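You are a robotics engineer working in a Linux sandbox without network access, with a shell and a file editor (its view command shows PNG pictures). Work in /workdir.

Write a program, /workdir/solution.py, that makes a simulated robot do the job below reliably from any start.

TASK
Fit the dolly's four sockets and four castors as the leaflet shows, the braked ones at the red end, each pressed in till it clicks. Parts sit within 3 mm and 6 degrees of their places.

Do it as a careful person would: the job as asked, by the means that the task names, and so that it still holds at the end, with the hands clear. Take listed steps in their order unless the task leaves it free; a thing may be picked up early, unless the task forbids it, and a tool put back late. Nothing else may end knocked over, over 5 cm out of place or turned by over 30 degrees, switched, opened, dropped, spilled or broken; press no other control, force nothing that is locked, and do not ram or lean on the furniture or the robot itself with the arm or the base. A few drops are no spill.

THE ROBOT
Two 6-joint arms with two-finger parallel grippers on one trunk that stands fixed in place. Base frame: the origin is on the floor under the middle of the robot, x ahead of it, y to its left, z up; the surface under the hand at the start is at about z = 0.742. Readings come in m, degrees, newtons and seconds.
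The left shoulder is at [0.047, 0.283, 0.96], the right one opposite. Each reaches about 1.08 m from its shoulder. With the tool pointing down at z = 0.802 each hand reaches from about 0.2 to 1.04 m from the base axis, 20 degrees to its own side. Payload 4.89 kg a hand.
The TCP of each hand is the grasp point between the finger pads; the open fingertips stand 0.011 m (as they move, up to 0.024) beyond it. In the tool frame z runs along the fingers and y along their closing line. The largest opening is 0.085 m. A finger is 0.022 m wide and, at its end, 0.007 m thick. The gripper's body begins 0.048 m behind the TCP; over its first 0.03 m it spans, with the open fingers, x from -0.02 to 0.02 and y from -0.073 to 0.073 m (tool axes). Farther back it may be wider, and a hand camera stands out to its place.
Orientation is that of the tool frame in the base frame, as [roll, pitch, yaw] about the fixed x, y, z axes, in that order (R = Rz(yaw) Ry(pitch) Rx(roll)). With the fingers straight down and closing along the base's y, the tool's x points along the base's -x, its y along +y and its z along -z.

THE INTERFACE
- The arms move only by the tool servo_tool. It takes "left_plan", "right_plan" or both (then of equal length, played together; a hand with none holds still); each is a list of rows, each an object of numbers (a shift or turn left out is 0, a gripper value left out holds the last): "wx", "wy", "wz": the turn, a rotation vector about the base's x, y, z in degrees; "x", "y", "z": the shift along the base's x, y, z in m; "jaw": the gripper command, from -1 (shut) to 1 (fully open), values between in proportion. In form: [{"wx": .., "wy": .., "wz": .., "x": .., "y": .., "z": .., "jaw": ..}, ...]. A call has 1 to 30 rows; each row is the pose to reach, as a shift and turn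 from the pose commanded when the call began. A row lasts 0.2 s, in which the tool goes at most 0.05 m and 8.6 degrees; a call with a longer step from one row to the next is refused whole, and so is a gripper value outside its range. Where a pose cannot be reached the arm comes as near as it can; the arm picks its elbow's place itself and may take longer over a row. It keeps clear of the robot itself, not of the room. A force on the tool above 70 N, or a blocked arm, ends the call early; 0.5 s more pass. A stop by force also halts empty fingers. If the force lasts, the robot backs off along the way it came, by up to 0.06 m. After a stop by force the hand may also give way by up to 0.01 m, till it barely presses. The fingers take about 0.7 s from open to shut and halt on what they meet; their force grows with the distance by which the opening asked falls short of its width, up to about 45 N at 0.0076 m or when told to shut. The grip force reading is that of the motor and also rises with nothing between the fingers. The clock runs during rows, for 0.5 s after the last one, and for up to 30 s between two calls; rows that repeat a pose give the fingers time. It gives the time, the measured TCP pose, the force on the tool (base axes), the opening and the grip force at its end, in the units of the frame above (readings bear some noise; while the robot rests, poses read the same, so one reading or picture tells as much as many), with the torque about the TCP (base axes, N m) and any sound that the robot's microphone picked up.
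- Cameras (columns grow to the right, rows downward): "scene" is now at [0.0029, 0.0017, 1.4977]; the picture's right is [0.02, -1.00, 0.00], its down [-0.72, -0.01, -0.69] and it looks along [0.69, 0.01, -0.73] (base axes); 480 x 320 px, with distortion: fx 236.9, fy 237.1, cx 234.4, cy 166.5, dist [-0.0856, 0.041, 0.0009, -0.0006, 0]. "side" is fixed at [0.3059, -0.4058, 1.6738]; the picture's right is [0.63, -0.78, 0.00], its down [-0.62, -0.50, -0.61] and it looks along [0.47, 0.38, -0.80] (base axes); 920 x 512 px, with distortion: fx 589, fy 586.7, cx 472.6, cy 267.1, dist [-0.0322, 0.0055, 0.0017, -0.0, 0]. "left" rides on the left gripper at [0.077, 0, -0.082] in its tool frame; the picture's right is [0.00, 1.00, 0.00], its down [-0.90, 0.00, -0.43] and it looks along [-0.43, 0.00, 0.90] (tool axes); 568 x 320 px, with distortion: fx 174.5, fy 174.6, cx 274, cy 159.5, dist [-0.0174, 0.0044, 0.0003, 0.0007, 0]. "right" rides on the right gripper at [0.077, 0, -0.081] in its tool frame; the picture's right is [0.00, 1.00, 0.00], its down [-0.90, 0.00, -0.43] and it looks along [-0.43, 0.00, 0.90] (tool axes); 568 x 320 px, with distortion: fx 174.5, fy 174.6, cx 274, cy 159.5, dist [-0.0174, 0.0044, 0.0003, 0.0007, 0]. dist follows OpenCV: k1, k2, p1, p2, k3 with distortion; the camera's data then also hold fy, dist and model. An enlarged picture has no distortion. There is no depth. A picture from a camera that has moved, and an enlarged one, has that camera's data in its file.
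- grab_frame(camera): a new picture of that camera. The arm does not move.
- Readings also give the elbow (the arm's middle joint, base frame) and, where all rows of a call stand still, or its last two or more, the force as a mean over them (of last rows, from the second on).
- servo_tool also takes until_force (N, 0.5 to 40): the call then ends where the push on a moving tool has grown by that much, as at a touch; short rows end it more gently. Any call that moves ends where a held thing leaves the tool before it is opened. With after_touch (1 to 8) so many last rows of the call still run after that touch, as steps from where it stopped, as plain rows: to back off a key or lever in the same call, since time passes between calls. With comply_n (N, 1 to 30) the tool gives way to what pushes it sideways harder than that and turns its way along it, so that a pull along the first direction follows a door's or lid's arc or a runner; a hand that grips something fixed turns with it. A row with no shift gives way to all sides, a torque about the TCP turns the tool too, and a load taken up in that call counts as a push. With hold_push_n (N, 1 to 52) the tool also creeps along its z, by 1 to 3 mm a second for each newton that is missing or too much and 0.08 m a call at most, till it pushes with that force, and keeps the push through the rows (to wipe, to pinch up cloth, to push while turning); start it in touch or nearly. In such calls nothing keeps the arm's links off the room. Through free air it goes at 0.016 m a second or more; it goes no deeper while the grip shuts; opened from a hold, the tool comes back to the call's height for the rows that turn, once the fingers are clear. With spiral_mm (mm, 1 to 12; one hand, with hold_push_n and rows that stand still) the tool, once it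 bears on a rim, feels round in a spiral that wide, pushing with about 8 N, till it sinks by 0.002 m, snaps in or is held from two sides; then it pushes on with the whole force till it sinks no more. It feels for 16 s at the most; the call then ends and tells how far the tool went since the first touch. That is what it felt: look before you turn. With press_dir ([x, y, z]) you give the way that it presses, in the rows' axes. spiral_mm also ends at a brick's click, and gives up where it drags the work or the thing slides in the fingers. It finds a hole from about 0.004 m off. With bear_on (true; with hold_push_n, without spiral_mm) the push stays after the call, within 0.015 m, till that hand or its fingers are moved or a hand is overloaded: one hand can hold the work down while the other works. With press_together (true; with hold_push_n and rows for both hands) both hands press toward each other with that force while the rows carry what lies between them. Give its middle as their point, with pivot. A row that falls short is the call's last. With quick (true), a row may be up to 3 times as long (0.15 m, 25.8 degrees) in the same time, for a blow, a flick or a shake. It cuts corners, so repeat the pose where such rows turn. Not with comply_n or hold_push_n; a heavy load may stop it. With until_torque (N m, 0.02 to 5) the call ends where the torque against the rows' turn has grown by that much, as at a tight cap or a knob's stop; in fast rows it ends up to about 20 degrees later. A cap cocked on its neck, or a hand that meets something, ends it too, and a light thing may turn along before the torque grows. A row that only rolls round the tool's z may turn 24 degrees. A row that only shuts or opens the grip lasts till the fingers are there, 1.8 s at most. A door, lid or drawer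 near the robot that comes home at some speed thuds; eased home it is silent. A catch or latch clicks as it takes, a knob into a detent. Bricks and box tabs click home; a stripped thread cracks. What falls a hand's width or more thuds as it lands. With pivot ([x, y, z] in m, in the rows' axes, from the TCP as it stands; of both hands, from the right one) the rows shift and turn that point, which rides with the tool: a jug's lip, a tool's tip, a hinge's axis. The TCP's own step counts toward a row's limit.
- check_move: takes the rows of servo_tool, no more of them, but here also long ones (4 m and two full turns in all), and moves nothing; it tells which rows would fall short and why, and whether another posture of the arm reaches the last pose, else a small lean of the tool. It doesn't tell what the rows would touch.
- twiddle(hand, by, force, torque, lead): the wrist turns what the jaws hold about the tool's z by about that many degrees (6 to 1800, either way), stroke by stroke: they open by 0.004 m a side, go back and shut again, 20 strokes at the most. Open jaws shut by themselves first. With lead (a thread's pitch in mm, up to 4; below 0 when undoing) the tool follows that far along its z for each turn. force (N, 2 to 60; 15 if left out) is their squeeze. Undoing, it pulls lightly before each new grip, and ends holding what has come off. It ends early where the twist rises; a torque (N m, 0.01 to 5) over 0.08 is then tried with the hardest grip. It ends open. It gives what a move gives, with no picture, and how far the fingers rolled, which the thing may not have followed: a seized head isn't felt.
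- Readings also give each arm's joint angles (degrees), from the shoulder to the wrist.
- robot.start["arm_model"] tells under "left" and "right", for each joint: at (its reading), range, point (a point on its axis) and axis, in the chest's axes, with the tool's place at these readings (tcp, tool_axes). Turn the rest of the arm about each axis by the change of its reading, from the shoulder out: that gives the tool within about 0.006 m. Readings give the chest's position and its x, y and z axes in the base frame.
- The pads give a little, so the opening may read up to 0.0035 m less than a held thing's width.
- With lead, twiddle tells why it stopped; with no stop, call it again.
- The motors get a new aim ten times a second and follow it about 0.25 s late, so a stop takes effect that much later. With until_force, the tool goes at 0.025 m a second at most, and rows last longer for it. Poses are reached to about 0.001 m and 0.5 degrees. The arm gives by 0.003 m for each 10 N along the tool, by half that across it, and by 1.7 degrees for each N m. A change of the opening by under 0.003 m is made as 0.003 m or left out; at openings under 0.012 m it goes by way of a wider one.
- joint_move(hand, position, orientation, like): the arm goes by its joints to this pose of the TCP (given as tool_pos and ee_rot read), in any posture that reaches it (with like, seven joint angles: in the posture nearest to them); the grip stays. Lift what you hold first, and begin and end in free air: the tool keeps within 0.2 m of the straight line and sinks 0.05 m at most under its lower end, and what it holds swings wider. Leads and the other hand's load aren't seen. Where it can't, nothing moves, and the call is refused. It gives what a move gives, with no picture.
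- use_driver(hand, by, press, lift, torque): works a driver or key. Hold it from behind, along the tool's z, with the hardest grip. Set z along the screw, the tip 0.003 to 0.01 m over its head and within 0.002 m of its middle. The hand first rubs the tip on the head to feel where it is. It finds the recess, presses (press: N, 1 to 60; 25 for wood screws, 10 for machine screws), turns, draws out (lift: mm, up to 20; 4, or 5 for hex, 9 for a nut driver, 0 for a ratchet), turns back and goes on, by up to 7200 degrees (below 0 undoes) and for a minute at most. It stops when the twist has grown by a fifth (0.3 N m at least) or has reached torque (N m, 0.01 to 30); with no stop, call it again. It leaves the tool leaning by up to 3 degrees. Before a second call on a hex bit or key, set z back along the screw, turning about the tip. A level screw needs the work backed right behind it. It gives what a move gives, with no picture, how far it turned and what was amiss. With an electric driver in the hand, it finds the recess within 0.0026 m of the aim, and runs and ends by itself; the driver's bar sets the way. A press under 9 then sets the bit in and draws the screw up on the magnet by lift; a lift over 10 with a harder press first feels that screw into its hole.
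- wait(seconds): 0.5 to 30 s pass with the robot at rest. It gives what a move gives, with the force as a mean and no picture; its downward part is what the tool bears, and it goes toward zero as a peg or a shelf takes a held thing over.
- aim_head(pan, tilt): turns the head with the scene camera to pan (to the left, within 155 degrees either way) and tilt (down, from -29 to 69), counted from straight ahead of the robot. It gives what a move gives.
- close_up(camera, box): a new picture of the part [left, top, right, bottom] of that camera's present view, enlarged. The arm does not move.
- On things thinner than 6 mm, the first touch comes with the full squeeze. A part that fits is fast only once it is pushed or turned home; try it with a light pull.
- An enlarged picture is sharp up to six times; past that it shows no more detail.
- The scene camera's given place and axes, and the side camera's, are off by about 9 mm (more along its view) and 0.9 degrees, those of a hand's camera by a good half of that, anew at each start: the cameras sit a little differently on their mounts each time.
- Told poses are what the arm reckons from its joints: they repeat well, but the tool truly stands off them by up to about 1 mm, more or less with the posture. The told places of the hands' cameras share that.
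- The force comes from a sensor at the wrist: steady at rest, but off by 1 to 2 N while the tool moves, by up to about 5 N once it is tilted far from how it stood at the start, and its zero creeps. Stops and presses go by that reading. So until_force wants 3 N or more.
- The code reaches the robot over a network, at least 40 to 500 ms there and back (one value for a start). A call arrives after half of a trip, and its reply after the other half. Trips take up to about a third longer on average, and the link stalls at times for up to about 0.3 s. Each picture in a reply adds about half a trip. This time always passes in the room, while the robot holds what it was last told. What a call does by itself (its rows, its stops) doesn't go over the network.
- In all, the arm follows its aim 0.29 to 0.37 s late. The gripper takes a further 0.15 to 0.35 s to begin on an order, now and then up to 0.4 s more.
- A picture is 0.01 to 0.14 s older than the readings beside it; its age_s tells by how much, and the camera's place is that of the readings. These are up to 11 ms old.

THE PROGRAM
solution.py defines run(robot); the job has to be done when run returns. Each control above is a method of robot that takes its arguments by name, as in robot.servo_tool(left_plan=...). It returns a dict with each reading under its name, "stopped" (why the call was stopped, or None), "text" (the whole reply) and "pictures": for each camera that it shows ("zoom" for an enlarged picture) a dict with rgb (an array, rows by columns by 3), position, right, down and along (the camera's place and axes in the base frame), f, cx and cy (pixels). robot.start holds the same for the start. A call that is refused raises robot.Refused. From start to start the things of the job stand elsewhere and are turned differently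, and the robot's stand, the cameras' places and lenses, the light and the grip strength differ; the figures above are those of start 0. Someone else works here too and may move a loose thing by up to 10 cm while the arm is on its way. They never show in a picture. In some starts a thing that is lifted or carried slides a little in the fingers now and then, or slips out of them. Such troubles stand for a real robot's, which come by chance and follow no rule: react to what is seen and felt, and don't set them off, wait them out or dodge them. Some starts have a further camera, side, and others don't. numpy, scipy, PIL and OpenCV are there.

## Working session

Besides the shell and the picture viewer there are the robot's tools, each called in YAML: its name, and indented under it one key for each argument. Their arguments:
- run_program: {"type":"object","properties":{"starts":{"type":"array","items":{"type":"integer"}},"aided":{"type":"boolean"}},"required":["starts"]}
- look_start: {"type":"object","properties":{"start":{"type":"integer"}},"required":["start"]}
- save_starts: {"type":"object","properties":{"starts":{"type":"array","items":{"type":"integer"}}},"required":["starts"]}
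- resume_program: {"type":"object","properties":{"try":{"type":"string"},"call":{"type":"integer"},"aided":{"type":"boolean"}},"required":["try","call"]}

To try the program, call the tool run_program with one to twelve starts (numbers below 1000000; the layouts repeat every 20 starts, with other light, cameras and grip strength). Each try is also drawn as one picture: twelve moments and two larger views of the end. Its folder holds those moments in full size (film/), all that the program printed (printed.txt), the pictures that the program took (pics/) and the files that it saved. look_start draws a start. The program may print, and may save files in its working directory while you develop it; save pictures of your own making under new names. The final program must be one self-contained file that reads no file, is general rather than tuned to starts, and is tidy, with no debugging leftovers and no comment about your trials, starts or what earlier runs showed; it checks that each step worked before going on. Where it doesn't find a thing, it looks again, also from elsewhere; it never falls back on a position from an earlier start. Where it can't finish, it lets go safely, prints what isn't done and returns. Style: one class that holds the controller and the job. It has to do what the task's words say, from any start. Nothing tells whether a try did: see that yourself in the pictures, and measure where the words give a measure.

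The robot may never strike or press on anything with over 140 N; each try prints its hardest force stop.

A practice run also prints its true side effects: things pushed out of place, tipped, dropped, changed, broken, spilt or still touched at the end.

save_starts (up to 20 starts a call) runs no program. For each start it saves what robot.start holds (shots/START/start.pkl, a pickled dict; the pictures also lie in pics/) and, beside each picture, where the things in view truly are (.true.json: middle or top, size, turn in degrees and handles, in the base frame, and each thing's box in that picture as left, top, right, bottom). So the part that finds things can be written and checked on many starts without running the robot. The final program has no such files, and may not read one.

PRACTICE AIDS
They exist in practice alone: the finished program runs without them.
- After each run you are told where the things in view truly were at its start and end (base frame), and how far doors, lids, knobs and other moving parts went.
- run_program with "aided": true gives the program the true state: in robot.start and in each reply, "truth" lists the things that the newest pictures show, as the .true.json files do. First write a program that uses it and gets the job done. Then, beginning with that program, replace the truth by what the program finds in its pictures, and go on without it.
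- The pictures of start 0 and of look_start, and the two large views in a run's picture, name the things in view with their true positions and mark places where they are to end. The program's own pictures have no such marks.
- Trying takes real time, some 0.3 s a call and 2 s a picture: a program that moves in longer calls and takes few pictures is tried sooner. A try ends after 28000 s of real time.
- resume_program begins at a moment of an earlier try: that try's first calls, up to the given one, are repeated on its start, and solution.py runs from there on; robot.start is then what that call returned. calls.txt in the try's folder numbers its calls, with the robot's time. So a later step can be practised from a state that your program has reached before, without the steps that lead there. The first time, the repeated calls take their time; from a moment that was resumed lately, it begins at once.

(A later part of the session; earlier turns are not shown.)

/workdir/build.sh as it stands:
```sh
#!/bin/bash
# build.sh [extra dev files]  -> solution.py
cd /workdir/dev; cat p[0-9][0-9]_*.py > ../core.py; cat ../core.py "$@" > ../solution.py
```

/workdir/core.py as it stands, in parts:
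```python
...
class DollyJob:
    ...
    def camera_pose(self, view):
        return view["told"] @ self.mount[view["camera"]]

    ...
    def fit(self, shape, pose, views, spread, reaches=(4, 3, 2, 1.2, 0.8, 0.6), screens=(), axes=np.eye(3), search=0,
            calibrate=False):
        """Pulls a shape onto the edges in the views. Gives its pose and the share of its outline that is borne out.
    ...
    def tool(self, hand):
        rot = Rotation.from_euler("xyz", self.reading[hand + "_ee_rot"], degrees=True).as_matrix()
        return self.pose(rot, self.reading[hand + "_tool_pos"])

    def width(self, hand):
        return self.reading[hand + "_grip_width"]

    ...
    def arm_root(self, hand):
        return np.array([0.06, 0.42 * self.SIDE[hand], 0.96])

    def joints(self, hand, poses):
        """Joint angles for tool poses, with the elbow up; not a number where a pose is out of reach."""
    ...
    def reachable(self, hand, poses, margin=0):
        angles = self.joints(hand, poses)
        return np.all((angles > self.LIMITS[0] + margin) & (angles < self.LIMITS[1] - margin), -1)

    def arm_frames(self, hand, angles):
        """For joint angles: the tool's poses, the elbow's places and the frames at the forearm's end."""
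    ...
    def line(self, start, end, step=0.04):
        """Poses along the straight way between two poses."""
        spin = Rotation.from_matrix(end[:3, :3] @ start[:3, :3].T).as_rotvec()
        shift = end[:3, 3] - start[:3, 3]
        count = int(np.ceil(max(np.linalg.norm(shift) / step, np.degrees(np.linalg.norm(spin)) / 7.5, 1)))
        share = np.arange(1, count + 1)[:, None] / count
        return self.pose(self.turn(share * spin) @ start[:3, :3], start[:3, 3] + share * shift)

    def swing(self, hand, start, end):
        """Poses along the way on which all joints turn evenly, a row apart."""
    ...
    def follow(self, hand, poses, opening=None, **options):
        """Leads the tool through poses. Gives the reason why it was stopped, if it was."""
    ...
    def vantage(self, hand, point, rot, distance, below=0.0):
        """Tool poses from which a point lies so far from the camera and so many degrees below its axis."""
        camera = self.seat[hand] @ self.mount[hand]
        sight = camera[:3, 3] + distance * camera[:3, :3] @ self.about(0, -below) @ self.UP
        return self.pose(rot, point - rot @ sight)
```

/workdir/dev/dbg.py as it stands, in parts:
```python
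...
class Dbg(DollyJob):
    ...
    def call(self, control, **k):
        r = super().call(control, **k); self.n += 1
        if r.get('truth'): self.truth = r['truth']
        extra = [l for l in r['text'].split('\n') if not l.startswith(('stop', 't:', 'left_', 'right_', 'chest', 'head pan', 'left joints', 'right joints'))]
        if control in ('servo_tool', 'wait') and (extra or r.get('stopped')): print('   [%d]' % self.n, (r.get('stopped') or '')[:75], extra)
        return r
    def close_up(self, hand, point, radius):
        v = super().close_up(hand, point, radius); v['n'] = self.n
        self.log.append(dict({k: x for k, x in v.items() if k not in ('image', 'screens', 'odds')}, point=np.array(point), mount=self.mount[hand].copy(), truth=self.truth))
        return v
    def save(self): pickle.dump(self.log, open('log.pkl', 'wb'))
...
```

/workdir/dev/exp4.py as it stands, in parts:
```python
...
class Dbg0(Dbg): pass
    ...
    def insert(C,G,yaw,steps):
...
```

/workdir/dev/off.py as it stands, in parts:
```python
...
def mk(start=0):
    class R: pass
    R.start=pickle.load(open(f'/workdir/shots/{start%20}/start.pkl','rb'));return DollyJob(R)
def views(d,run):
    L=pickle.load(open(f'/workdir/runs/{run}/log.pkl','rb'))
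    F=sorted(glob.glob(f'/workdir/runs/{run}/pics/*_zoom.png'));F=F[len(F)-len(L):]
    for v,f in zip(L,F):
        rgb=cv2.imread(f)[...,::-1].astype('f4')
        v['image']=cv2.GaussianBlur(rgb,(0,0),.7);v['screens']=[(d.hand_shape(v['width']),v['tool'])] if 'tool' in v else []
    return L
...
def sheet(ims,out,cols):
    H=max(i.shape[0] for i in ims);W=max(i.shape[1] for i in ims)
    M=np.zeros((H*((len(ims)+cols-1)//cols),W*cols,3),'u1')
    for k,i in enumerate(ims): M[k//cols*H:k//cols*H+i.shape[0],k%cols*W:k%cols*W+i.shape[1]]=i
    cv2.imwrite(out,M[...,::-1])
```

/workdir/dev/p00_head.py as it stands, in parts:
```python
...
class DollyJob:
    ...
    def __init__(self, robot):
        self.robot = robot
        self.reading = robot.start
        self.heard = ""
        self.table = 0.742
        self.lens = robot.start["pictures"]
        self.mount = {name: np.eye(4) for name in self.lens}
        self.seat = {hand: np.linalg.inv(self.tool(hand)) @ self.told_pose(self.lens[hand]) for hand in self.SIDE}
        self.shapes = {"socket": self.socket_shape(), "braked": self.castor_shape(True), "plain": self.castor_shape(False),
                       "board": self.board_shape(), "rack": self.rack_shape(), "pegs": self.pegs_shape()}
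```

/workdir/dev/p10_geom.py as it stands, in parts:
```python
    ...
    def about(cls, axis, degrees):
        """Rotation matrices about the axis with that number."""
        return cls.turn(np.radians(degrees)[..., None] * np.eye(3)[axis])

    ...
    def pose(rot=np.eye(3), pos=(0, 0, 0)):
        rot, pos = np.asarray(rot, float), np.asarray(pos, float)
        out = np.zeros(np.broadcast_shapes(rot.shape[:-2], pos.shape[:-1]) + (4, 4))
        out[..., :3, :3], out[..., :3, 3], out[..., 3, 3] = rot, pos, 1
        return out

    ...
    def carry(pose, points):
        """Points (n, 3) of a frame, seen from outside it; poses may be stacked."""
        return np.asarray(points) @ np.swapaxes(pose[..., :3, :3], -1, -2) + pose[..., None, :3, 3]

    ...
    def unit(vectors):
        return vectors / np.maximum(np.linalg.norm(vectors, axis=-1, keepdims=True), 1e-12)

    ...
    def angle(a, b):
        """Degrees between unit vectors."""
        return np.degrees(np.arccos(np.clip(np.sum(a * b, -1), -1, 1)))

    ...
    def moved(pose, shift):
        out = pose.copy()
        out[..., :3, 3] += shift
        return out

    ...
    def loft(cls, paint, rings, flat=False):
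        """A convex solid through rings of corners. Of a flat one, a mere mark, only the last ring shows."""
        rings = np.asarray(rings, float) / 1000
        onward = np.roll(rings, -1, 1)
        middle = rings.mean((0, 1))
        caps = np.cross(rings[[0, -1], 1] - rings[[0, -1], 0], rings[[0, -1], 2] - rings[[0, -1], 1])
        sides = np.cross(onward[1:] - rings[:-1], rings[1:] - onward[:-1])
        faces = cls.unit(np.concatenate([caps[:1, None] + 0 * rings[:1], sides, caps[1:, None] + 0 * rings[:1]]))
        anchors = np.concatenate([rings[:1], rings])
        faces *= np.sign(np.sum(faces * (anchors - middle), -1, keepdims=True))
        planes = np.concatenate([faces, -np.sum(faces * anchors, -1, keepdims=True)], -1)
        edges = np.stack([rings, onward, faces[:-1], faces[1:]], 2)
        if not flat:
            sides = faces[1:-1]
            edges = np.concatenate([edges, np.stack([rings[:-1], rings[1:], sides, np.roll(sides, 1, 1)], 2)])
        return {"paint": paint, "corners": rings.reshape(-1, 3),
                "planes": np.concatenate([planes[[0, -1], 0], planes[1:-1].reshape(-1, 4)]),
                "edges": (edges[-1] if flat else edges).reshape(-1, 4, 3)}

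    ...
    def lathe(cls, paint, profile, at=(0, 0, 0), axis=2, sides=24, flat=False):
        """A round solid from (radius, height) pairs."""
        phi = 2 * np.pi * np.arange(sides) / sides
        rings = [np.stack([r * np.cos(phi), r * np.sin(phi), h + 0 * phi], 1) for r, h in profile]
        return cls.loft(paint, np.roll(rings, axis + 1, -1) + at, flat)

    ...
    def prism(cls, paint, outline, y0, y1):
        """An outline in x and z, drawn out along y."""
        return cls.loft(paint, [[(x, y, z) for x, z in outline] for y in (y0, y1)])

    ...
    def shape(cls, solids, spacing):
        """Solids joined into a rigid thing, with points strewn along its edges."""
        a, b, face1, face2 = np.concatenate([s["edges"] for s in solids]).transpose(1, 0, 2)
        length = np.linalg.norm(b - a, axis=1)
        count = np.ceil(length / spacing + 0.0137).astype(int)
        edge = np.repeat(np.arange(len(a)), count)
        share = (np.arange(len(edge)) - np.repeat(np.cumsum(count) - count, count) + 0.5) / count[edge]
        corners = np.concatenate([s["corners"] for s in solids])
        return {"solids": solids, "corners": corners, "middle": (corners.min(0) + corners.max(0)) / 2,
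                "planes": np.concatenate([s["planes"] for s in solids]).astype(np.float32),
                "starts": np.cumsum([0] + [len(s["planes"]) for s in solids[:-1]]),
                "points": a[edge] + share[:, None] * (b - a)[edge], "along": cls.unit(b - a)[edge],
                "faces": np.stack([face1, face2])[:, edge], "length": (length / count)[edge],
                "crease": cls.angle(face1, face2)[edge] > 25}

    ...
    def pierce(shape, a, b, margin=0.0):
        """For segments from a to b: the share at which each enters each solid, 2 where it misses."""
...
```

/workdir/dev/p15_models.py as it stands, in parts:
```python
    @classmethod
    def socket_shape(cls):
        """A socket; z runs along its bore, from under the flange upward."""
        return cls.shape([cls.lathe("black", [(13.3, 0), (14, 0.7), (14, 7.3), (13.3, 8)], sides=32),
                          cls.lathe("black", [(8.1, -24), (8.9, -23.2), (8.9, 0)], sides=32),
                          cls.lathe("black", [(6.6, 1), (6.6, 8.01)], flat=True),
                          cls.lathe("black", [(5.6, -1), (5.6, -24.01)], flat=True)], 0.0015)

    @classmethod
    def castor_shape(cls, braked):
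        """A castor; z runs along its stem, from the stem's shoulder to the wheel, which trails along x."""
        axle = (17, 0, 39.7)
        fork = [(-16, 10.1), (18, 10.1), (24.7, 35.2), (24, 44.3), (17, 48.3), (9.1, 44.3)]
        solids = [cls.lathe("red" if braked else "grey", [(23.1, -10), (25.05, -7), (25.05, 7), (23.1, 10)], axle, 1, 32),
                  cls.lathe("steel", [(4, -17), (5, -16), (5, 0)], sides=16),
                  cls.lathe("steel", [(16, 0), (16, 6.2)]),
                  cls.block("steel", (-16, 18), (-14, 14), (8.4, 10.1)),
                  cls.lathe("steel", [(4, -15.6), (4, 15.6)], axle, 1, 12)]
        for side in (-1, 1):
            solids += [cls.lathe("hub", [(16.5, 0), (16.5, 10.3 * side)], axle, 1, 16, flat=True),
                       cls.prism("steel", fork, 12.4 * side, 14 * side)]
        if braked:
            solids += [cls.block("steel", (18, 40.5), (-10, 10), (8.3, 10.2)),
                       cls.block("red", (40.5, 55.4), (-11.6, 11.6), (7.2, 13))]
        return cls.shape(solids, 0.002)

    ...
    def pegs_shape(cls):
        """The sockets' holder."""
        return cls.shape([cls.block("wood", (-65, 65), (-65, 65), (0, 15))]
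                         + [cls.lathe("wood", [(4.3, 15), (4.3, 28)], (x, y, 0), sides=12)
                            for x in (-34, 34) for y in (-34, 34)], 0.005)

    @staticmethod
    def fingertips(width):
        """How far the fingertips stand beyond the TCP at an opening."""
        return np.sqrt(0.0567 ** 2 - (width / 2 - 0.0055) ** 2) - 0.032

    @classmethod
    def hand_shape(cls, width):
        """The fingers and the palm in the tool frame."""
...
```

```bash
cd /workdir && python3 - <<'EOF'
import re
s=open('dev/p10_geom.py').read()
s=s.replace('''return {"paint": paint, "corners": rings.reshape(-1, 3),''','''return {"paint": paint, "flat": flat, "corners": rings.reshape(-1, 3),''')
s=s.replace('''        corners = np.concatenate([s["corners"] for s in solids])
        return {"solids": solids, "corners": corners, "middle": (corners.min(0) + corners.max(0)) / 2,
                "planes": np.concatenate([s["planes"] for s in solids]).astype(np.float32),
                "starts": np.cumsum([0] + [len(s["planes"]) for s in solids[:-1]]),''','''        corners = np.concatenate([s["corners"] for s in solids])
        planes = [s["planes"] for s in solids if not s["flat"]]
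        return {"solids": solids, "corners": corners, "middle": (corners.min(0) + corners.max(0)) / 2,
                "planes": np.concatenate(planes).astype(np.float32), "starts": np.cumsum([0] + [len(p) for p in planes[:-1]]),''')
s+='''    @staticmethod
    def distance(shape, points):
        """How far points lie outside a shape; near its edges rather too little."""
        levels = np.asarray(points, np.float32) @ shape["planes"][:, :3].T + shape["planes"][:, 3]
        return np.maximum.reduceat(levels, shape["starts"], -1).min(-1)

'''
open('dev/p10_geom.py','w').write(s)
s=open('dev/p15_models.py').read()
s=s.replace('''    @staticmethod
    def fingertips''','''    @classmethod
    def leaflet_shape(cls):
        """The leaflet, which stands like a tent."""
        return cls.shape([cls.prism("paper", [(-96.5, 0), (96.5, 0), (0, 265)], -210, 210)], 0.01)

    @classmethod
    def lump_shape(cls):
        """Room for a part whose pose is not known."""
        return cls.shape([cls.lathe("black", [(40, -30), (40, 40)], sides=12)], 0.02)

    @staticmethod
    def fingertips''')
s=s.rstrip('\n')+'''

    @classmethod
    def hand_balls(cls, width):
        """Balls that fill the hand, as centres in the tool frame and radii."""
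        gap, tip = 500 * width, 1000 * cls.fingertips(width)
        finger = [(x, gap + 3.5, tip - back, 3.5) for x in (-7.7, 0, 7.7) for back in (3.2, 9, 16, 25)]
        finger += [(0, gap + 9, tip - 18, 8), (0, gap + 9, tip - 29, 8), (0, gap + 15, tip - 47, 15),
                   (0, gap / 2 + 35, tip / 2 - 55, 15), (0, 40, -66, 15), (0, 14, -64, 15)]
        body = [(0, 0, -92, 42), (0, 0, -135, 42), (0, 0, -180, 42), (50, 0, -105, 22), (80, 0, -92, 22), (-42, 0, -135, 22)]
        balls = np.array(finger + [(x, -y, z, r) for x, y, z, r in finger] + body) / 1000
        return balls[:, :3], balls[:, 3]

'''
open('dev/p15_models.py','w').write(s)
s=open('dev/p00_head.py').read()
s=s.replace('''"pegs": self.pegs_shape()}
''','''"pegs": self.pegs_shape(),
                       "leaflet": self.leaflet_shape(), "lump": self.lump_shape()}
        self.things = []
''')
s=s.replace('''    HOLES =''','''    AREA = np.array([[0.2, -0.8], [1.3, 0.8]])
    CELL = 0.002
    RADII = np.array([0.0035, 0.008, 0.015, 0.022, 0.042, 0.062])
    HOLES =''')
open('dev/p00_head.py','w').write(s)
EOF
cat > dev/p40_room.py <<'EOF'

    # ------------------------------------------------------------------ keeping clear of what stands on the table

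    def heights(self, without=None):
        """A map of how high the things on the table stand."""
        heights = np.full(np.rint(np.diff(self.AREA, axis=0)[0] / self.CELL).astype(int), self.table, np.float32)
        for thing in self.things:
            if thing is without:
                continue
            shape, inverse = self.shapes[thing["kind"]], np.linalg.inv(thing["pose"])
            corners = self.carry(thing["pose"], shape["corners"])
            low, high = np.clip((np.array([corners.min(0), corners.max(0)])[:, :2] - self.AREA[0]) / self.CELL + [[-1], [2]],
                                0, heights.shape).astype(int)
            cells = np.mgrid[low[0]:high[0], low[1]:high[1]].reshape(2, -1)
            places, top = self.AREA[0] + cells.T * self.CELL, corners[:, 2].max()
            ends = [self.carry(inverse, np.c_[places, np.full(len(places), z)]) for z in (top, self.table)]
            shares = self.pierce(shape, *ends, -self.CELL / 4).min(1)
            heights[tuple(cells)] = np.maximum(heights[tuple(cells)], top - shares * (top - self.table))
        return heights

    def relief(self, heights, margin):
        """For each size of ball, a map of how high its centre has to stay."""
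        maps = []
        for radius in self.RADII * 1.04 + margin:
            step = max(int(radius / self.CELL / 5), 1)
            coarse = cv2.dilate(heights, np.ones((step, step), np.uint8))[::step, ::step]
            span = radius / self.CELL / step
            apart = np.hypot(*np.mgrid[-int(span):int(span) + 1, -int(span):int(span) + 1]) / span
            lowest = np.max([cv2.dilate(coarse, np.uint8(apart <= outer)) + radius * np.sqrt(1 - inner ** 2)
                             for inner, outer in ((0, 0.55), (0.55, 0.85), (0.85, 1))], 0)
            maps.append((lowest, self.CELL * step))
        return maps

    def headroom(self, relief, centres, radii):
        """How far the lowest of some balls stays over the relief."""
        sizes = np.searchsorted(self.RADII, radii - 1e-6)
        least = np.inf
        for size in np.unique(sizes):
            lowest, cell = relief[size]
            chosen = centres[..., sizes == size, :]
            cells = np.clip((chosen[..., :2] - self.AREA[0]) / cell + 0.5, 0, np.array(lowest.shape) - 1).astype(int)
            least = np.minimum(least, (chosen[..., 2] - lowest[cells[..., 0], cells[..., 1]]).min(-1))
        return least

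    def clearance(self, hand, poses, width, relief, load=None):
        """How far arm, hand and load stay over the relief at each tool pose; below zero where it is out of reach."""
        result = np.full(poses.shape[:-2], -1.0)
        able = self.reachable(hand, poses)
        poses = poses[able]
        if len(poses):
            _, elbow, wrist = self.arm_frames(hand, self.joints(hand, poses))
            across = -0.134 * self.SIDE[hand]
            arm = np.concatenate([self.carry(wrist, [(0, 0, 0), (0, across / 2, 0), (0, across, 0), (0.1, across, 0)]),
                                  elbow[:, None] + np.linspace(0, 0.8, 4)[:, None] * (wrist[:, :3, 3] - elbow)[:, None]], 1)
            centres, radii = self.hand_balls(width)
            if load is not None:
                centres, radii = np.concatenate([centres, load]), np.concatenate([radii, np.zeros(len(load))])
            result[able] = np.minimum(self.headroom(relief, self.carry(poses, centres), radii),
                                      self.headroom(relief, arm, np.full(arm.shape[1], self.RADII[-1])))
        return result

    def route(self, hand, start, end, width, heights, load=None):
        """A free way between two tool poses: up a little, across, and down. None if there is none."""
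        tight, wide = self.relief(heights, 0), self.relief(heights, 0.015)

        def climbs(pose):
            """The free ways up from a pose, the shortest first."""
            inward = self.unit((self.arm_root(hand) - pose[:3, 3]) * [1, 1, 0])
            ways = [pose[None]] + [self.line(pose, self.moved(pose, rise * (self.UP + back * inward)))
                                   for rise in (0.03, 0.07, 0.12, 0.2, 0.3) for back in (0, 0.8)]
            floor = min(self.clearance(hand, pose[None], width, tight, load)[0], 0)
            return [way for way in ways if self.reachable(hand, way).all()
                    and self.clearance(hand, way, width, tight, load).min() >= floor
                    and self.clearance(hand, way[-1:], width, wide, load)[0] > 0]

        ends = climbs(end)
        pairs = [(first, last) for first in climbs(start) for last in ends]
        for first, last in sorted(pairs, key=lambda pair: pair[0][-1, 2, 3] + pair[1][-1, 2, 3]):
            across = self.swing(hand, first[-1], last[-1])
            if self.clearance(hand, across, width, wide, load).min() > 0:
                return np.concatenate([first, across, last[-2::-1], [end]])
        return None

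    def rest_pose(self, hand):
        return self.pose(self.DOWN, [0.33, 0.56 * self.SIDE[hand], 1.08])

    def travel(self, hand, end, opening=None):
        """Takes a hand through free air to a pose, after the other hand has made way."""
        other = next(name for name in self.SIDE if name != hand)
        if np.linalg.norm((self.tool(other) - self.rest_pose(other))[:3, 3]) > 0.05:
            self.cross(other, self.rest_pose(other))
        self.cross(hand, end, opening)

    def cross(self, hand, end, opening=None):
        heights = self.heights()
        way = self.route(hand, self.tool(hand), end, max(self.width(hand), opening or 0), heights)
        if way is None:
            raise RuntimeError("no free way")
        self.follow(hand, way, opening)

    def vantages(self, hand, point, count, distance=0.22, seen=()):
        """Tool poses for looking at a point from sides that differ from each other and from those already seen."""
        heights = self.heights()
        rots = (self.about(2, np.arange(0, 360, 30.0))[:, None] @ self.about(1, np.array([25, 0, -20, -40.0])) @ self.DOWN).reshape(-1, 3, 3)
        poses = np.concatenate([self.vantage(hand, point, rots, distance * far, below) for below in (0, -22) for far in (1, 1.35)])
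        poses = poses[self.reachable(hand, poses, 4) & (self.clearance(hand, poses, self.OPEN, self.relief(heights, 0.02)) > 0)]
        eyes = (poses @ self.seat[hand])[:, :3, 3]
        sights = self.unit(eyes - point)
        hidden = self.headroom(self.relief(heights, 0.005), point + np.linspace(0.06, 0.2, 10)[:, None] * sights[:, None], np.zeros(10)) < 0
        cost = 8 * np.linalg.norm(eyes - point, axis=1) + 2 * hidden + (self.angle(sights, self.UP) / 50) ** 4
        angles, now = self.joints(hand, poses), self.joints(hand, self.tool(hand))
        chosen, seen = [], list(seen)
        while len(chosen) < min(count, len(poses)):
            alike = sum(3 * np.exp(-(self.angle(sights, sight) / 35) ** 2) for sight in seen)
            best = np.argmin(cost + alike + np.nan_to_num(np.abs(angles - now).max(1)) / 300)
            chosen.append(poses[best])
            seen.append(sights[best])
            now = angles[best]
        return chosen
EOF
cat > dev/exp7.py <<'EOF'
def run(robot):
    d=Dbg(robot)
    try: job(d)
    finally: d.save()
KIND={'dolly board':'board','castor holder':'rack','socket holder':'pegs','dolly leaflet':'leaflet'}
def job(d):
    alltruth={}
    def note():
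        for t in d.truth or []: alltruth[(t['name'],round(t['centre'][0]*50),round(t['centre'][1]*50))]=t
    note()
    for h in d.SIDE: d.cross(h,d.rest_pose(h))
    d.call('grab_frame',camera='scene');note()
    for h in d.SIDE:
        for y in (0.52,0.28,0.04):
            p=np.array([.72,y*d.SIDE[h],d.table])
            T=d.vantage(h,p,d.about(2,90*d.SIDE[h])@d.DOWN,.46,-12)
            d.travel(h,T);d.close_up(h,p,.24);d.log[-1]['tag']='survey';note()
    for t in alltruth.values():
        k=KIND.get(t['name'],'lump')
        P=d.pose(d.about(2,t['yaw']+(90 if k=='leaflet' else 0)),[*t['centre'][:2],d.table]) if k!='lump' else d.pose(np.eye(3),t['centre'])
        d.things.append({'kind':k,'pose':P,'t':t})
    print([t['kind'] for t in d.things])
    B=[t for t in d.things if t['kind']=='board'][0]['pose']
    for h in ('right','left'):
        H=d.carry(B,d.HOLES);p=H[np.argmin(np.linalg.norm(H-[.6,.15*d.SIDE[h],.78],axis=1))];V=[]
        for yaw,tilt,dist,below in ((0,0,.2,-25),(0,30,.2,0),(90,0,.2,15),(90,-25,.2,-10),(-90,20,.22,-20),(-90,-20,.2,10)):
            T=d.vantage(h,p,d.about(2,yaw)@d.about(1,-tilt)@d.DOWN,dist,below)
            try: d.travel(h,T)
            except RuntimeError: print('skip',h,yaw,tilt);continue
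            V.append(d.close_up(h,p,.055));d.log[-1]['tag']='calib'
        P,s=d.fit(d.shapes['board'],B,V,[.01,.01,.003,.01,.01,3],reaches=(3,3,3,2,1.2,.8,.6),calibrate=True,search=16)
        print(h,round(s,2),np.round(1000*(d.carry(P,d.HOLES)-H)[np.argmin(np.linalg.norm(H-p,axis=1))],1),d.mount[h][:3,3])
        for t in d.things:
            c=t['pose'][:3,3]
            if t['kind']=='lump' and (('socket' in t['t']['name'])==(h=='left')):
                for T in d.vantages(h,c,3):
                    try: d.travel(h,T)
                    except RuntimeError: print('skip',c);continue
                    d.close_up(h,c,.065 if h=='right' else .045);d.log[-1]['tag']='part';d.log[-1]['part']=t['t']
    d.log[0]['all']=list(alltruth.values())
EOF
./build.sh dbg.py exp7.py; cat > tmp/t1.py <<'EOF'
import sys; sys.path.insert(0,'/workdir/dev')
from off import *
d=mk(0)
d.things=[{'kind':'board','pose':d.pose(d.about(2,-96),[.782,.033,.742])},{'kind':'leaflet','pose':d.pose(d.about(2,-5),[1.098,-.029,.742])},{'kind':'braked','pose':d.pose(d.about(2,-88),[.741,-.21,.766])}]
t=time.time();H=d.heights();print(time.time()-t);t=time.time();r=d.relief(H,.002);print(time.time()-t)
for h in d.SIDE:
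  print(d.joints(h,d.rest_pose(h)))
  for y in (.52,.28,.04):
    T=d.vantage(h,np.array([.72,y*d.SIDE[h],.742]),d.about(2,90*d.SIDE[h])@d.DOWN,.46,-12);print(T[:3,3],d.joints(h,T))
t=time.time();V=d.vantages('right',np.array([1.0,-.29,.757]),3);print(time.time()-t,[v[:3,3] for v in V])
t=time.time();w=d.route('right',V[0],V[1],.085,H);print(time.time()-t,len(w))
EOF
python3 tmp/t1.py
```

```text
0.03499317169189453
0.04973006248474121
[-53.5491 -31.0118 121.3408  90.329   90.     -53.5491]
[0.7203 0.4889 1.1083] [-17.5995  21.8542  68.7492  90.6034  90.      72.4005]
[0.7203 0.2489 1.1083] [ 3.2012 24.584  64.8526 89.4366 90.     93.2012]
[0.7203 0.0089 1.1083] [ 21.9895  41.3362  38.1961  79.5323  90.     111.9895]
[-53.5491 -31.0118 121.3408  90.329   90.     -53.5491]
[ 0.7194 -0.4889  1.1077] [-17.6234  21.724   69.023   90.7469  90.      72.3766]
[ 0.7194 -0.2489  1.1077] [ 3.2054 24.4518 65.1354 89.5873 90.     93.2054]
[ 0.7194 -0.0089  1.1077] [ 22.0146  41.1473  38.6149  79.7622  90.     112.0146]
0.06282591819763184 [array([ 1.0107, -0.2845,  0.9083]), array([ 0.9428, -0.1897,  0.8555]), array([ 0.9719, -0.3398,  0.8607])]
0.07979273796081543 17
```

run_program:
  starts: [104,110,116,119]
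  aided: true

```text
start 104: the program ran to its end; ended at 164 s after 90 calls; force stops 0; side effects: none; picture: runs/014_start104/film.png
truly, at the start (base frame, m): dolly board middle [0.837, -0.012, 0.763], turned -177.0 degrees; castor socket middle [0.691, 0.313, 0.758], turned -156.0 degrees; castor socket middle [0.923, 0.257, 0.773], turned -104.0 degrees; castor socket middle [0.682, 0.196, 0.758], turned 168.0 degrees; castor socket middle [0.874, 0.186, 0.773], turned -73.0 degrees; braked castor middle [0.724, -0.225, 0.756], turned 172.0 degrees; braked castor middle [0.758, -0.455, 0.756], turned -80.0 degrees; plain castor middle [0.902, -0.162, 0.758], turned -66.0 degrees; plain castor middle [0.586, -0.255, 0.757], turned 121.0 degrees; socket holder middle [0.882, 0.232, 0.756], turned -104.0 degrees; castor holder middle [0.862, -0.28, 0.754], turned -81.0 degrees
truly, at the end (base frame, m): dolly board middle [0.837, -0.012, 0.763], turned -177.0 degrees; castor socket middle [0.691, 0.313, 0.758], turned -156.0 degrees; castor socket middle [0.923, 0.257, 0.773], turned -104.0 degrees; castor socket middle [0.682, 0.196, 0.758], turned 168.0 degrees; castor socket middle [0.874, 0.186, 0.773], turned -73.0 degrees; braked castor middle [0.724, -0.225, 0.756], turned 172.0 degrees; braked castor middle [0.758, -0.455, 0.756], turned -80.0 degrees; plain castor middle [0.902, -0.162, 0.758], turned -66.0 degrees; plain castor middle [0.586, -0.255, 0.757], turned 121.0 degrees; socket holder middle [0.882, 0.232, 0.756], turned -104.0 degrees; dolly leaflet middle [1.142, 0.036, 0.875], turned -93.0 degrees
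['board', 'lump', 'lump', 'lump', 'lump', 'lump', 'lump', 'lump', 'lump', 'pegs', 'rack']
right 0.76 [0.9 0.2 0.2] [ 0.0024  0.0016 -0.0011]
left 0.75 [ 0.6 -0.2 -0.9] [-0.0085  0.0011 -0.0137]

start 110: the program ran to its end; ended at 198 s after 89 calls; force stops 0; side effects: none; picture: runs/014_start110/film.png
truly, at the start (base frame, m): dolly board middle [0.665, -0.039, 0.763], turned 20.0 degrees; castor socket middle [0.649, 0.343, 0.758], turned -77.0 degrees; castor socket middle [0.725, 0.332, 0.758], turned -108.0 degrees; castor socket middle [0.593, 0.224, 0.758], turned -172.0 degrees; castor socket middle [0.776, 0.154, 0.754], turned 91.0 degrees; braked castor middle [0.778, -0.289, 0.756], turned -45.0 degrees; braked castor middle [0.761, -0.476, 0.789], turned -110.0 degrees; plain castor middle [0.833, -0.337, 0.777], turned -104.0 degrees; plain castor middle [0.498, -0.317, 0.757], turned 137.0 degrees; socket holder middle [0.67, 0.235, 0.756], turned -90.0 degrees; castor holder middle [0.735, -0.396, 0.754], turned -110.0 degrees
truly, at the end (base frame, m): dolly board middle [0.665, -0.039, 0.763], turned 20.0 degrees; castor socket middle [0.649, 0.343, 0.758], turned -77.0 degrees; castor socket middle [0.725, 0.332, 0.758], turned -108.0 degrees; castor socket middle [0.593, 0.224, 0.758], turned -172.0 degrees; castor socket middle [0.776, 0.154, 0.754], turned 91.0 degrees; braked castor middle [0.778, -0.289, 0.756], turned -45.0 degrees; braked castor middle [0.761, -0.476, 0.789], turned -110.0 degrees; plain castor middle [0.833, -0.337, 0.777], turned -104.0 degrees; plain castor middle [0.498, -0.317, 0.757], turned 137.0 degrees; socket holder middle [0.67, 0.235, 0.756], turned -90.0 degrees; dolly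 leaflet middle [0.997, -0.017, 0.875], turned -95.0 degrees
['board', 'lump', 'lump', 'lump', 'lump', 'lump', 'lump', 'lump', 'lump', 'pegs', 'rack', 'leaflet']
right 0.71 [ 0.7 -1.   0.2] [0.0036 0.0052 0.0011]
left 0.77 [-1.6  0.  -0.5] [ 0.0058 -0.0014  0.003 ]

start 116: the program ran to its end; ended at 194 s after 89 calls; force stops 0; side effects: none; picture: runs/014_start116/film.png
truly, at the start (base frame, m): dolly board middle [0.804, -0.056, 0.763], turned 21.0 degrees; castor socket middle [0.694, 0.284, 0.758], turned -111.0 degrees; castor socket middle [0.841, 0.402, 0.758], turned 32.0 degrees; castor socket middle [0.771, 0.12, 0.753], turned 141.0 degrees; castor socket middle [0.869, 0.212, 0.773], turned -26.0 degrees; braked castor middle [0.841, -0.344, 0.789], turned -104.0 degrees; braked castor middle [0.907, -0.513, 0.756], turned 86.0 degrees; plain castor middle [0.944, -0.362, 0.789], turned -104.0 degrees; plain castor middle [0.625, -0.328, 0.757], turned -131.0 degrees; socket holder middle [0.825, 0.264, 0.756], turned -105.0 degrees; castor holder middle [0.886, -0.38, 0.754], turned -104.0 degrees
truly, at the end (base frame, m): dolly board middle [0.804, -0.056, 0.763], turned 21.0 degrees; castor socket middle [0.694, 0.284, 0.758], turned -111.0 degrees; castor socket middle [0.841, 0.402, 0.758], turned 32.0 degrees; castor socket middle [0.771, 0.12, 0.753], turned 141.0 degrees; castor socket middle [0.869, 0.212, 0.773], turned -26.0 degrees; braked castor middle [0.841, -0.344, 0.789], turned -104.0 degrees; braked castor middle [0.907, -0.513, 0.756], turned 86.0 degrees; plain castor middle [0.944, -0.362, 0.789], turned -104.0 degrees; plain castor middle [0.625, -0.328, 0.757], turned -131.0 degrees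; socket holder middle [0.825, 0.264, 0.756], turned -105.0 degrees; dolly leaflet middle [1.146, -0.095, 0.875], turned -94.0 degrees
['board', 'lump', 'lump', 'lump', 'lump', 'lump', 'lump', 'lump', 'lump', 'pegs', 'rack']
right 0.73 [ 0.4 -0.  -0.3] [-0.0018  0.0024 -0.0017]
left 0.71 [ 0.4 -1.2 -0.9] [0.002  0.0017 0.0017]

start 119: the program ran to its end; ended at 148 s after 89 calls; force stops 0; side effects: none; picture: runs/014_start119/film.png
truly, at the start (base frame, m): dolly board middle [0.748, 0.093, 0.763], turned -21.0 degrees; castor socket middle [0.722, 0.492, 0.758], turned -48.0 degrees; castor socket middle [0.906, 0.451, 0.773], turned -85.0 degrees; castor socket middle [0.685, 0.314, 0.758], turned -62.0 degrees; castor socket middle [0.847, 0.372, 0.773], turned -174.0 degrees; braked castor middle [0.744, -0.131, 0.767], turned 50.0 degrees; braked castor middle [0.836, -0.375, 0.756], turned -5.0 degrees; plain castor middle [1.018, -0.21, 0.757], turned 134.0 degrees; plain castor middle [0.625, -0.289, 0.757], turned 36.0 degrees; castor holder middle [0.857, -0.205, 0.754], turned -92.0 degrees; socket holder middle [0.896, 0.384, 0.756], turned -74.0 degrees
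truly, at the end (base frame, m): dolly board middle [0.748, 0.093, 0.763], turned -21.0 degrees; castor socket middle [0.722, 0.492, 0.758], turned -48.0 degrees; castor socket middle [0.906, 0.451, 0.773], turned -85.0 degrees; castor socket middle [0.685, 0.314, 0.758], turned -62.0 degrees; castor socket middle [0.847, 0.372, 0.773], turned -174.0 degrees; braked castor middle [0.744, -0.131, 0.767], turned 50.0 degrees; braked castor middle [0.836, -0.375, 0.756], turned -5.0 degrees; plain castor middle [1.018, -0.21, 0.757], turned 134.0 degrees; plain castor middle [0.625, -0.289, 0.757], turned 36.0 degrees; socket holder middle [0.896, 0.384, 0.756], turned -74.0 degrees; dolly leaflet middle [1.119, 0.063, 0.875], turned -83.0 degrees
['board', 'lump', 'lump', 'lump', 'lump', 'lump', 'lump', 'lump', 'lump', 'rack', 'pegs']
right 0.7 [-0.4 -0.1 -0.4] [0.002  0.0006 0.0048]
left 0.71 [ 0.3  0.4 -1.8] [ 0.0014 -0.0021  0.0034]
```

```bash
cd /workdir; ls runs | tail -5
```

```text
013_start0
014_start104
014_start110
014_start116
014_start119
```

```bash
cd /workdir && cat > tmp/t2.py <<'EOF'
import sys; sys.path.insert(0,'/workdir/dev')
from off import *
d=mk(0);ims=[]
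for s in (104,110,116,119):
    V=views(d,f'014_start{s}')
    S=[v for v in V if v['tag']=='survey']
    ims+=[cv2.resize(v['image'].astype('u1'),None,fx=.6,fy=.6,interpolation=cv2.INTER_AREA) for v in (S[1],S[2],S[4])]
print(S[0]['f'],S[0]['size'])
sheet(ims,'tmp/a.png',3)
EOF
rm -f tmp/a.png; python3 tmp/t2.py
```

```text
287.3 [568 319]
```

View /workdir/tmp/a.png

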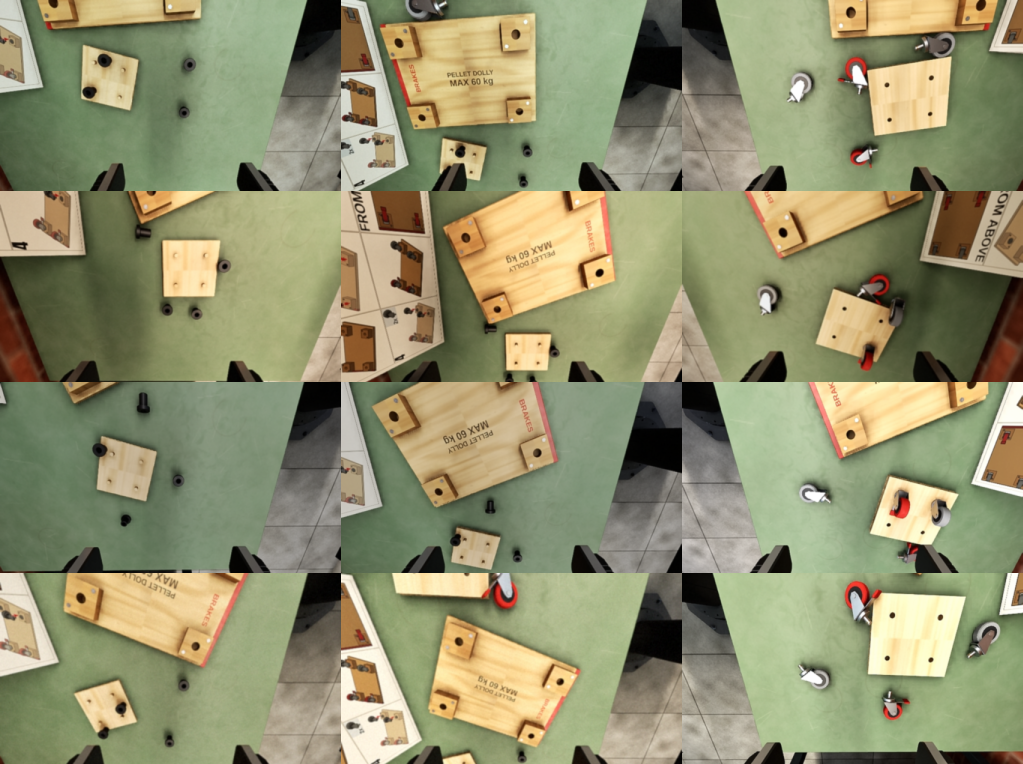

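```bash
cd /workdir && cat > tmp/t2.py <<'EOF'
import sys; sys.path.insert(0,'/workdir/dev')
from off import *
d=mk(0);ims=[]
for s in (104,110,116,119):
    V=views(d,f'014_start{s}')
    S=[v for v in V if v['tag']=='part']
    ims+=[cv2.resize(S[i]['image'][:,104:464].astype('u1'),None,fx=.5,fy=.5,interpolation=cv2.INTER_AREA) for i in (1,4,7,10,13,22)]
print(S[0]['f'],S[-1]['f'])
sheet(ims,'tmp/a.png',6)
EOF
rm -f tmp/a.png; python3 tmp/t2.py
```

```text
457.7 776.6
```

View /workdir/tmp/a.png

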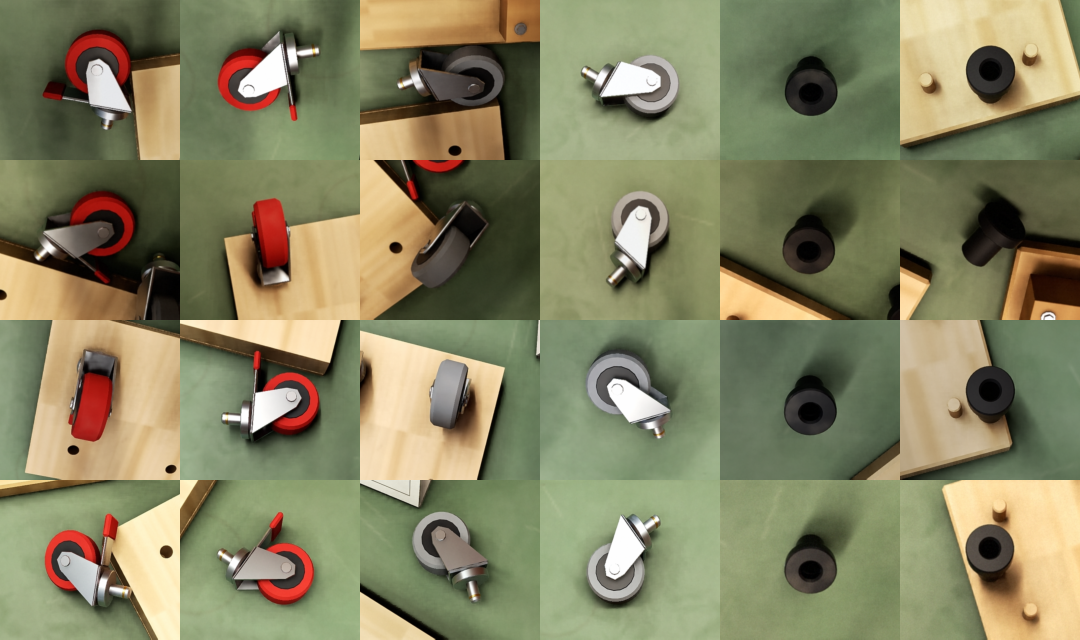

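```bash
cd /workdir && python3 - <<'EOF'
s=open('dev/p15_models.py').read()
s=s.replace('''cls.lathe("steel", [(4, -15.6), (4, 15.6)], axle, 1, 12)]
        for side in (-1, 1):
            solids += [cls.lathe("hub", [(16.5, 0), (16.5, 10.3 * side)], axle, 1, 16, flat=True),
                       cls.prism("steel", fork, 12.4 * side, 14 * side)]
''','''cls.lathe("steel", [(4, -15.6), (4, 15.6)], axle, 1, 12),
                  cls.lathe("hub", [(16.5, -10.3), (16.5, 10.3)], axle, 1, 16)]
        solids += [cls.prism("steel", fork, 12.4 * side, 14 * side) for side in (-1, 1)]
''')
open('dev/p15_models.py','w').write(s)
s=open('dev/p10_geom.py').read()
s=s.replace('''        planes = [s["planes"] for s in solids if not s["flat"]]
        return {"solids": solids, "corners"''','''        solids = [s for s in solids if not s["flat"]]
        planes = [s["planes"] for s in solids]
        return {"solids": solids, "corners"''')
open('dev/p10_geom.py','w').write(s)
EOF
./build.sh; cat > tmp/t3.py <<'EOF'
import sys; sys.path.insert(0,'/workdir/dev')
from off import *
KIND={'dolly board':'board','castor holder':'rack','socket holder':'pegs','dolly leaflet':'leaflet','castor socket':'socket','braked castor':'braked','plain castor':'plain'}
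out=[]
for s in (104,110,116,119):
    d=mk(s);V=views(d,f'014_start{s}')
    for v in V: d.mount[v['camera']]=v['mount']
    fixed=[(d.shapes[KIND[t['name']]],d.pose(d.about(2,t['yaw']+90*('leaf' in t['name'])),[*t['centre'][:2],.742])) for t in V[0]['all'] if KIND[t['name']] in('board','rack','pegs','leaflet')]
    S=[v for v in V if v['tag']=='part']
    for i in range(0,len(S),3):
        vs=S[i:i+3];t=vs[0]['part'];k=KIND[t['name']];sh=d.shapes[k];c=np.array(t['centre'])
        if t['tilt']<5: Rs=[d.about(2,t['yaw'])]
        elif 88<t['tilt']<94: Rs=[d.about(2,t['yaw'])@d.about(0,a) for a in(90,-90)]
        else: continue
        P,sc=max((d.fit(sh,d.pose(R,c-R@sh['middle']),vs,[.003]*3+[5]*3,screens=fixed) for R in Rs),key=lambda r:r[1])
        print(s,k,t['tilt'],round(sc,2),np.round(1000*(d.carry(P,[sh['middle']])[0]-c),1))
        if sc<.4: continue
        for v in vs:
            px=np.mgrid[0:568:4,0:319:4].reshape(2,-1).T;cam=d.camera_pose(v)
            far=d.carry(cam,np.c_[(px-v['centre'])/v['f'],np.ones(len(px))]*.6)
            best=np.full(len(px),1.5);lab=np.full(len(px),'table','U8')
            others=[(d.shapes['lump'],d.pose(np.eye(3),o['centre'])) for o in V[0]['all'] if KIND[o['name']] in('socket','braked','plain') and np.linalg.norm(o['centre']-c)>.003]
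            for j,(shp,at) in enumerate([(sh,P)]+fixed+v['screens']+others):
                inv=np.linalg.inv(at);h=d.pierce(shp,d.carry(inv,cam[None,:3,3]).repeat(len(px),0),d.carry(inv,far),-.008*(j>len(fixed)))
                m=h.min(1)<best;best[m]=h.min(1)[m];lab[m]=np.array([x['paint'] for x in shp['solids']])[h.argmin(1)][m] if j<=len(fixed) else 'none'
            L=lab.reshape(142,80);ok=np.ones(L.shape,bool)
            for a in(0,1):
                for b in(-1,1): ok&=np.roll(L,b,a)==L
            rgb=v['image'][px[:,1],px[:,0]];ok=ok.ravel()
            out.append((s,rgb[ok],lab[ok]))
pickle.dump(out,open('tmp/px.pkl','wb'))
EOF
python3 tmp/t3.py; cat > tmp/t4.py <<'EOF'
import pickle,numpy as np,cv2
out=pickle.load(open('/workdir/tmp/px.pkl','rb'));F=[];Lb=[]
for s,rgb,lab in out:
    lg=np.log(rgb+5);t=lab=='table'
    if t.sum()<200: continue
    ref=np.median(lg[t],0);x=lg-ref
    F.append(np.c_[x[:,0]-x[:,1],x[:,2]-x[:,1],x.mean(1),np.full(len(x),s)]);Lb.append(lab)
F=np.concatenate(F);Lb=np.concatenate(Lb)
col={'table':(0,160,0),'wood':(0,180,255),'red':(0,0,255),'black':(0,0,0),'hub':(200,0,200),'grey':(255,100,0),'steel':(160,160,160)}
im=np.full((420,1080,3),255,'u1');rng=np.random.default_rng(0)
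for k in col:
    f=F[Lb==k];print(k,len(f),np.round(np.percentile(f[:,:3],[5,50,95],axis=0).T,2).tolist())
pts=[(k,f) for k in col for f in F[Lb==k][rng.integers(0,(Lb==k).sum(),2500)]]
for i in rng.permutation(len(pts)):
    k,f=pts[i]
    if -.3<f[0]<1.1: cv2.circle(im,(int(110+f[0]*380),int(210-f[1]*380)),1,col[k],-1)
    if -.3<f[1]*.6+f[0]*.6: cv2.circle(im,(int(680+(f[1]*.6+f[0]*.6)*380),int(120-f[2]*90)),1,col[k],-1)
cv2.imwrite('/workdir/tmp/a.png',im)
EOF
rm -f tmp/a.png; python3 tmp/t4.py
```

```text
104 braked 90 0.79 [1.1 1.3 2. ]
104 braked 90 0.76 [0.2 0.8 1.9]
104 plain 92 0.74 [1.3 1.3 1.4]
104 socket 0 0.9 [0.8 0.5 0.3]
104 socket 0 0.84 [0.8 0.1 0. ]
104 socket 0 0.84 [0.8 0.6 0.4]
104 socket 0 0.86 [0.7 0.6 0.6]
110 braked 90 0.7 [0.3 0.  1.5]
110 braked 3 0.67 [-0.7 -0.9  1.6]
110 plain 92 0.78 [0.6 0.2 1.6]
110 socket 0 0.87 [-0.  -0.7 -0.3]
110 socket 0 0.84 [-0.2 -0.7 -0. ]
110 socket 0 0.83 [-0.1 -0.5 -0.2]
116 braked 3 0.73 [0.2 0.5 2.5]
116 braked 90 0.76 [1.2 0.7 2.1]
116 plain 0 0.72 [-0.   1.1  2.4]
116 plain 92 0.74 [-0.9  1.5  1.3]
116 socket 0 0.9 [ 0.4 -0.3  0.3]
116 socket 0 0.88 [ 0.3 -0.5  0.2]
119 braked 90 0.73 [-1.4 -1.7  1.4]
119 plain 92 0.76 [-0.4 -0.6  0.5]
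119 plain 92 0.8 [-0.8 -1.8  0.9]
119 socket 0 0.87 [-1.1 -0.5 -1. ]
119 socket 0 0.87 [-0.9  0.2 -1.5]
119 socket 0 0.87 [-0.9 -0.3 -1. ]
119 socket 0 0.86 [-1.1  0.1 -1.4]
table 545396 [[-0.03, 0.0, 0.03], [-0.04, 0.0, 0.05], [-0.38, -0.0, 0.22]]
wood 131321 [[0.15, 0.26, 0.42], [-0.21, -0.01, 0.1], [-0.45, 0.44, 0.88]]
red 6920 [[1.07, 1.68, 2.21], [-0.04, 0.09, 0.2], [-1.78, -0.62, -0.22]]
black 18910 [[0.02, 0.18, 0.35], [-0.06, 0.23, 0.34], [-2.95, -0.94, -0.31]]
hub 2509 [[0.13, 0.17, 0.26], [0.19, 0.24, 0.29], [-1.6, -0.66, -0.16]]
grey 4496 [[0.09, 0.13, 0.19], [0.21, 0.27, 0.31], [-0.61, 0.19, 0.37]]
steel 14406 [[0.03, 0.12, 0.33], [0.0, 0.27, 0.34], [-1.11, 0.47, 0.79]]
```

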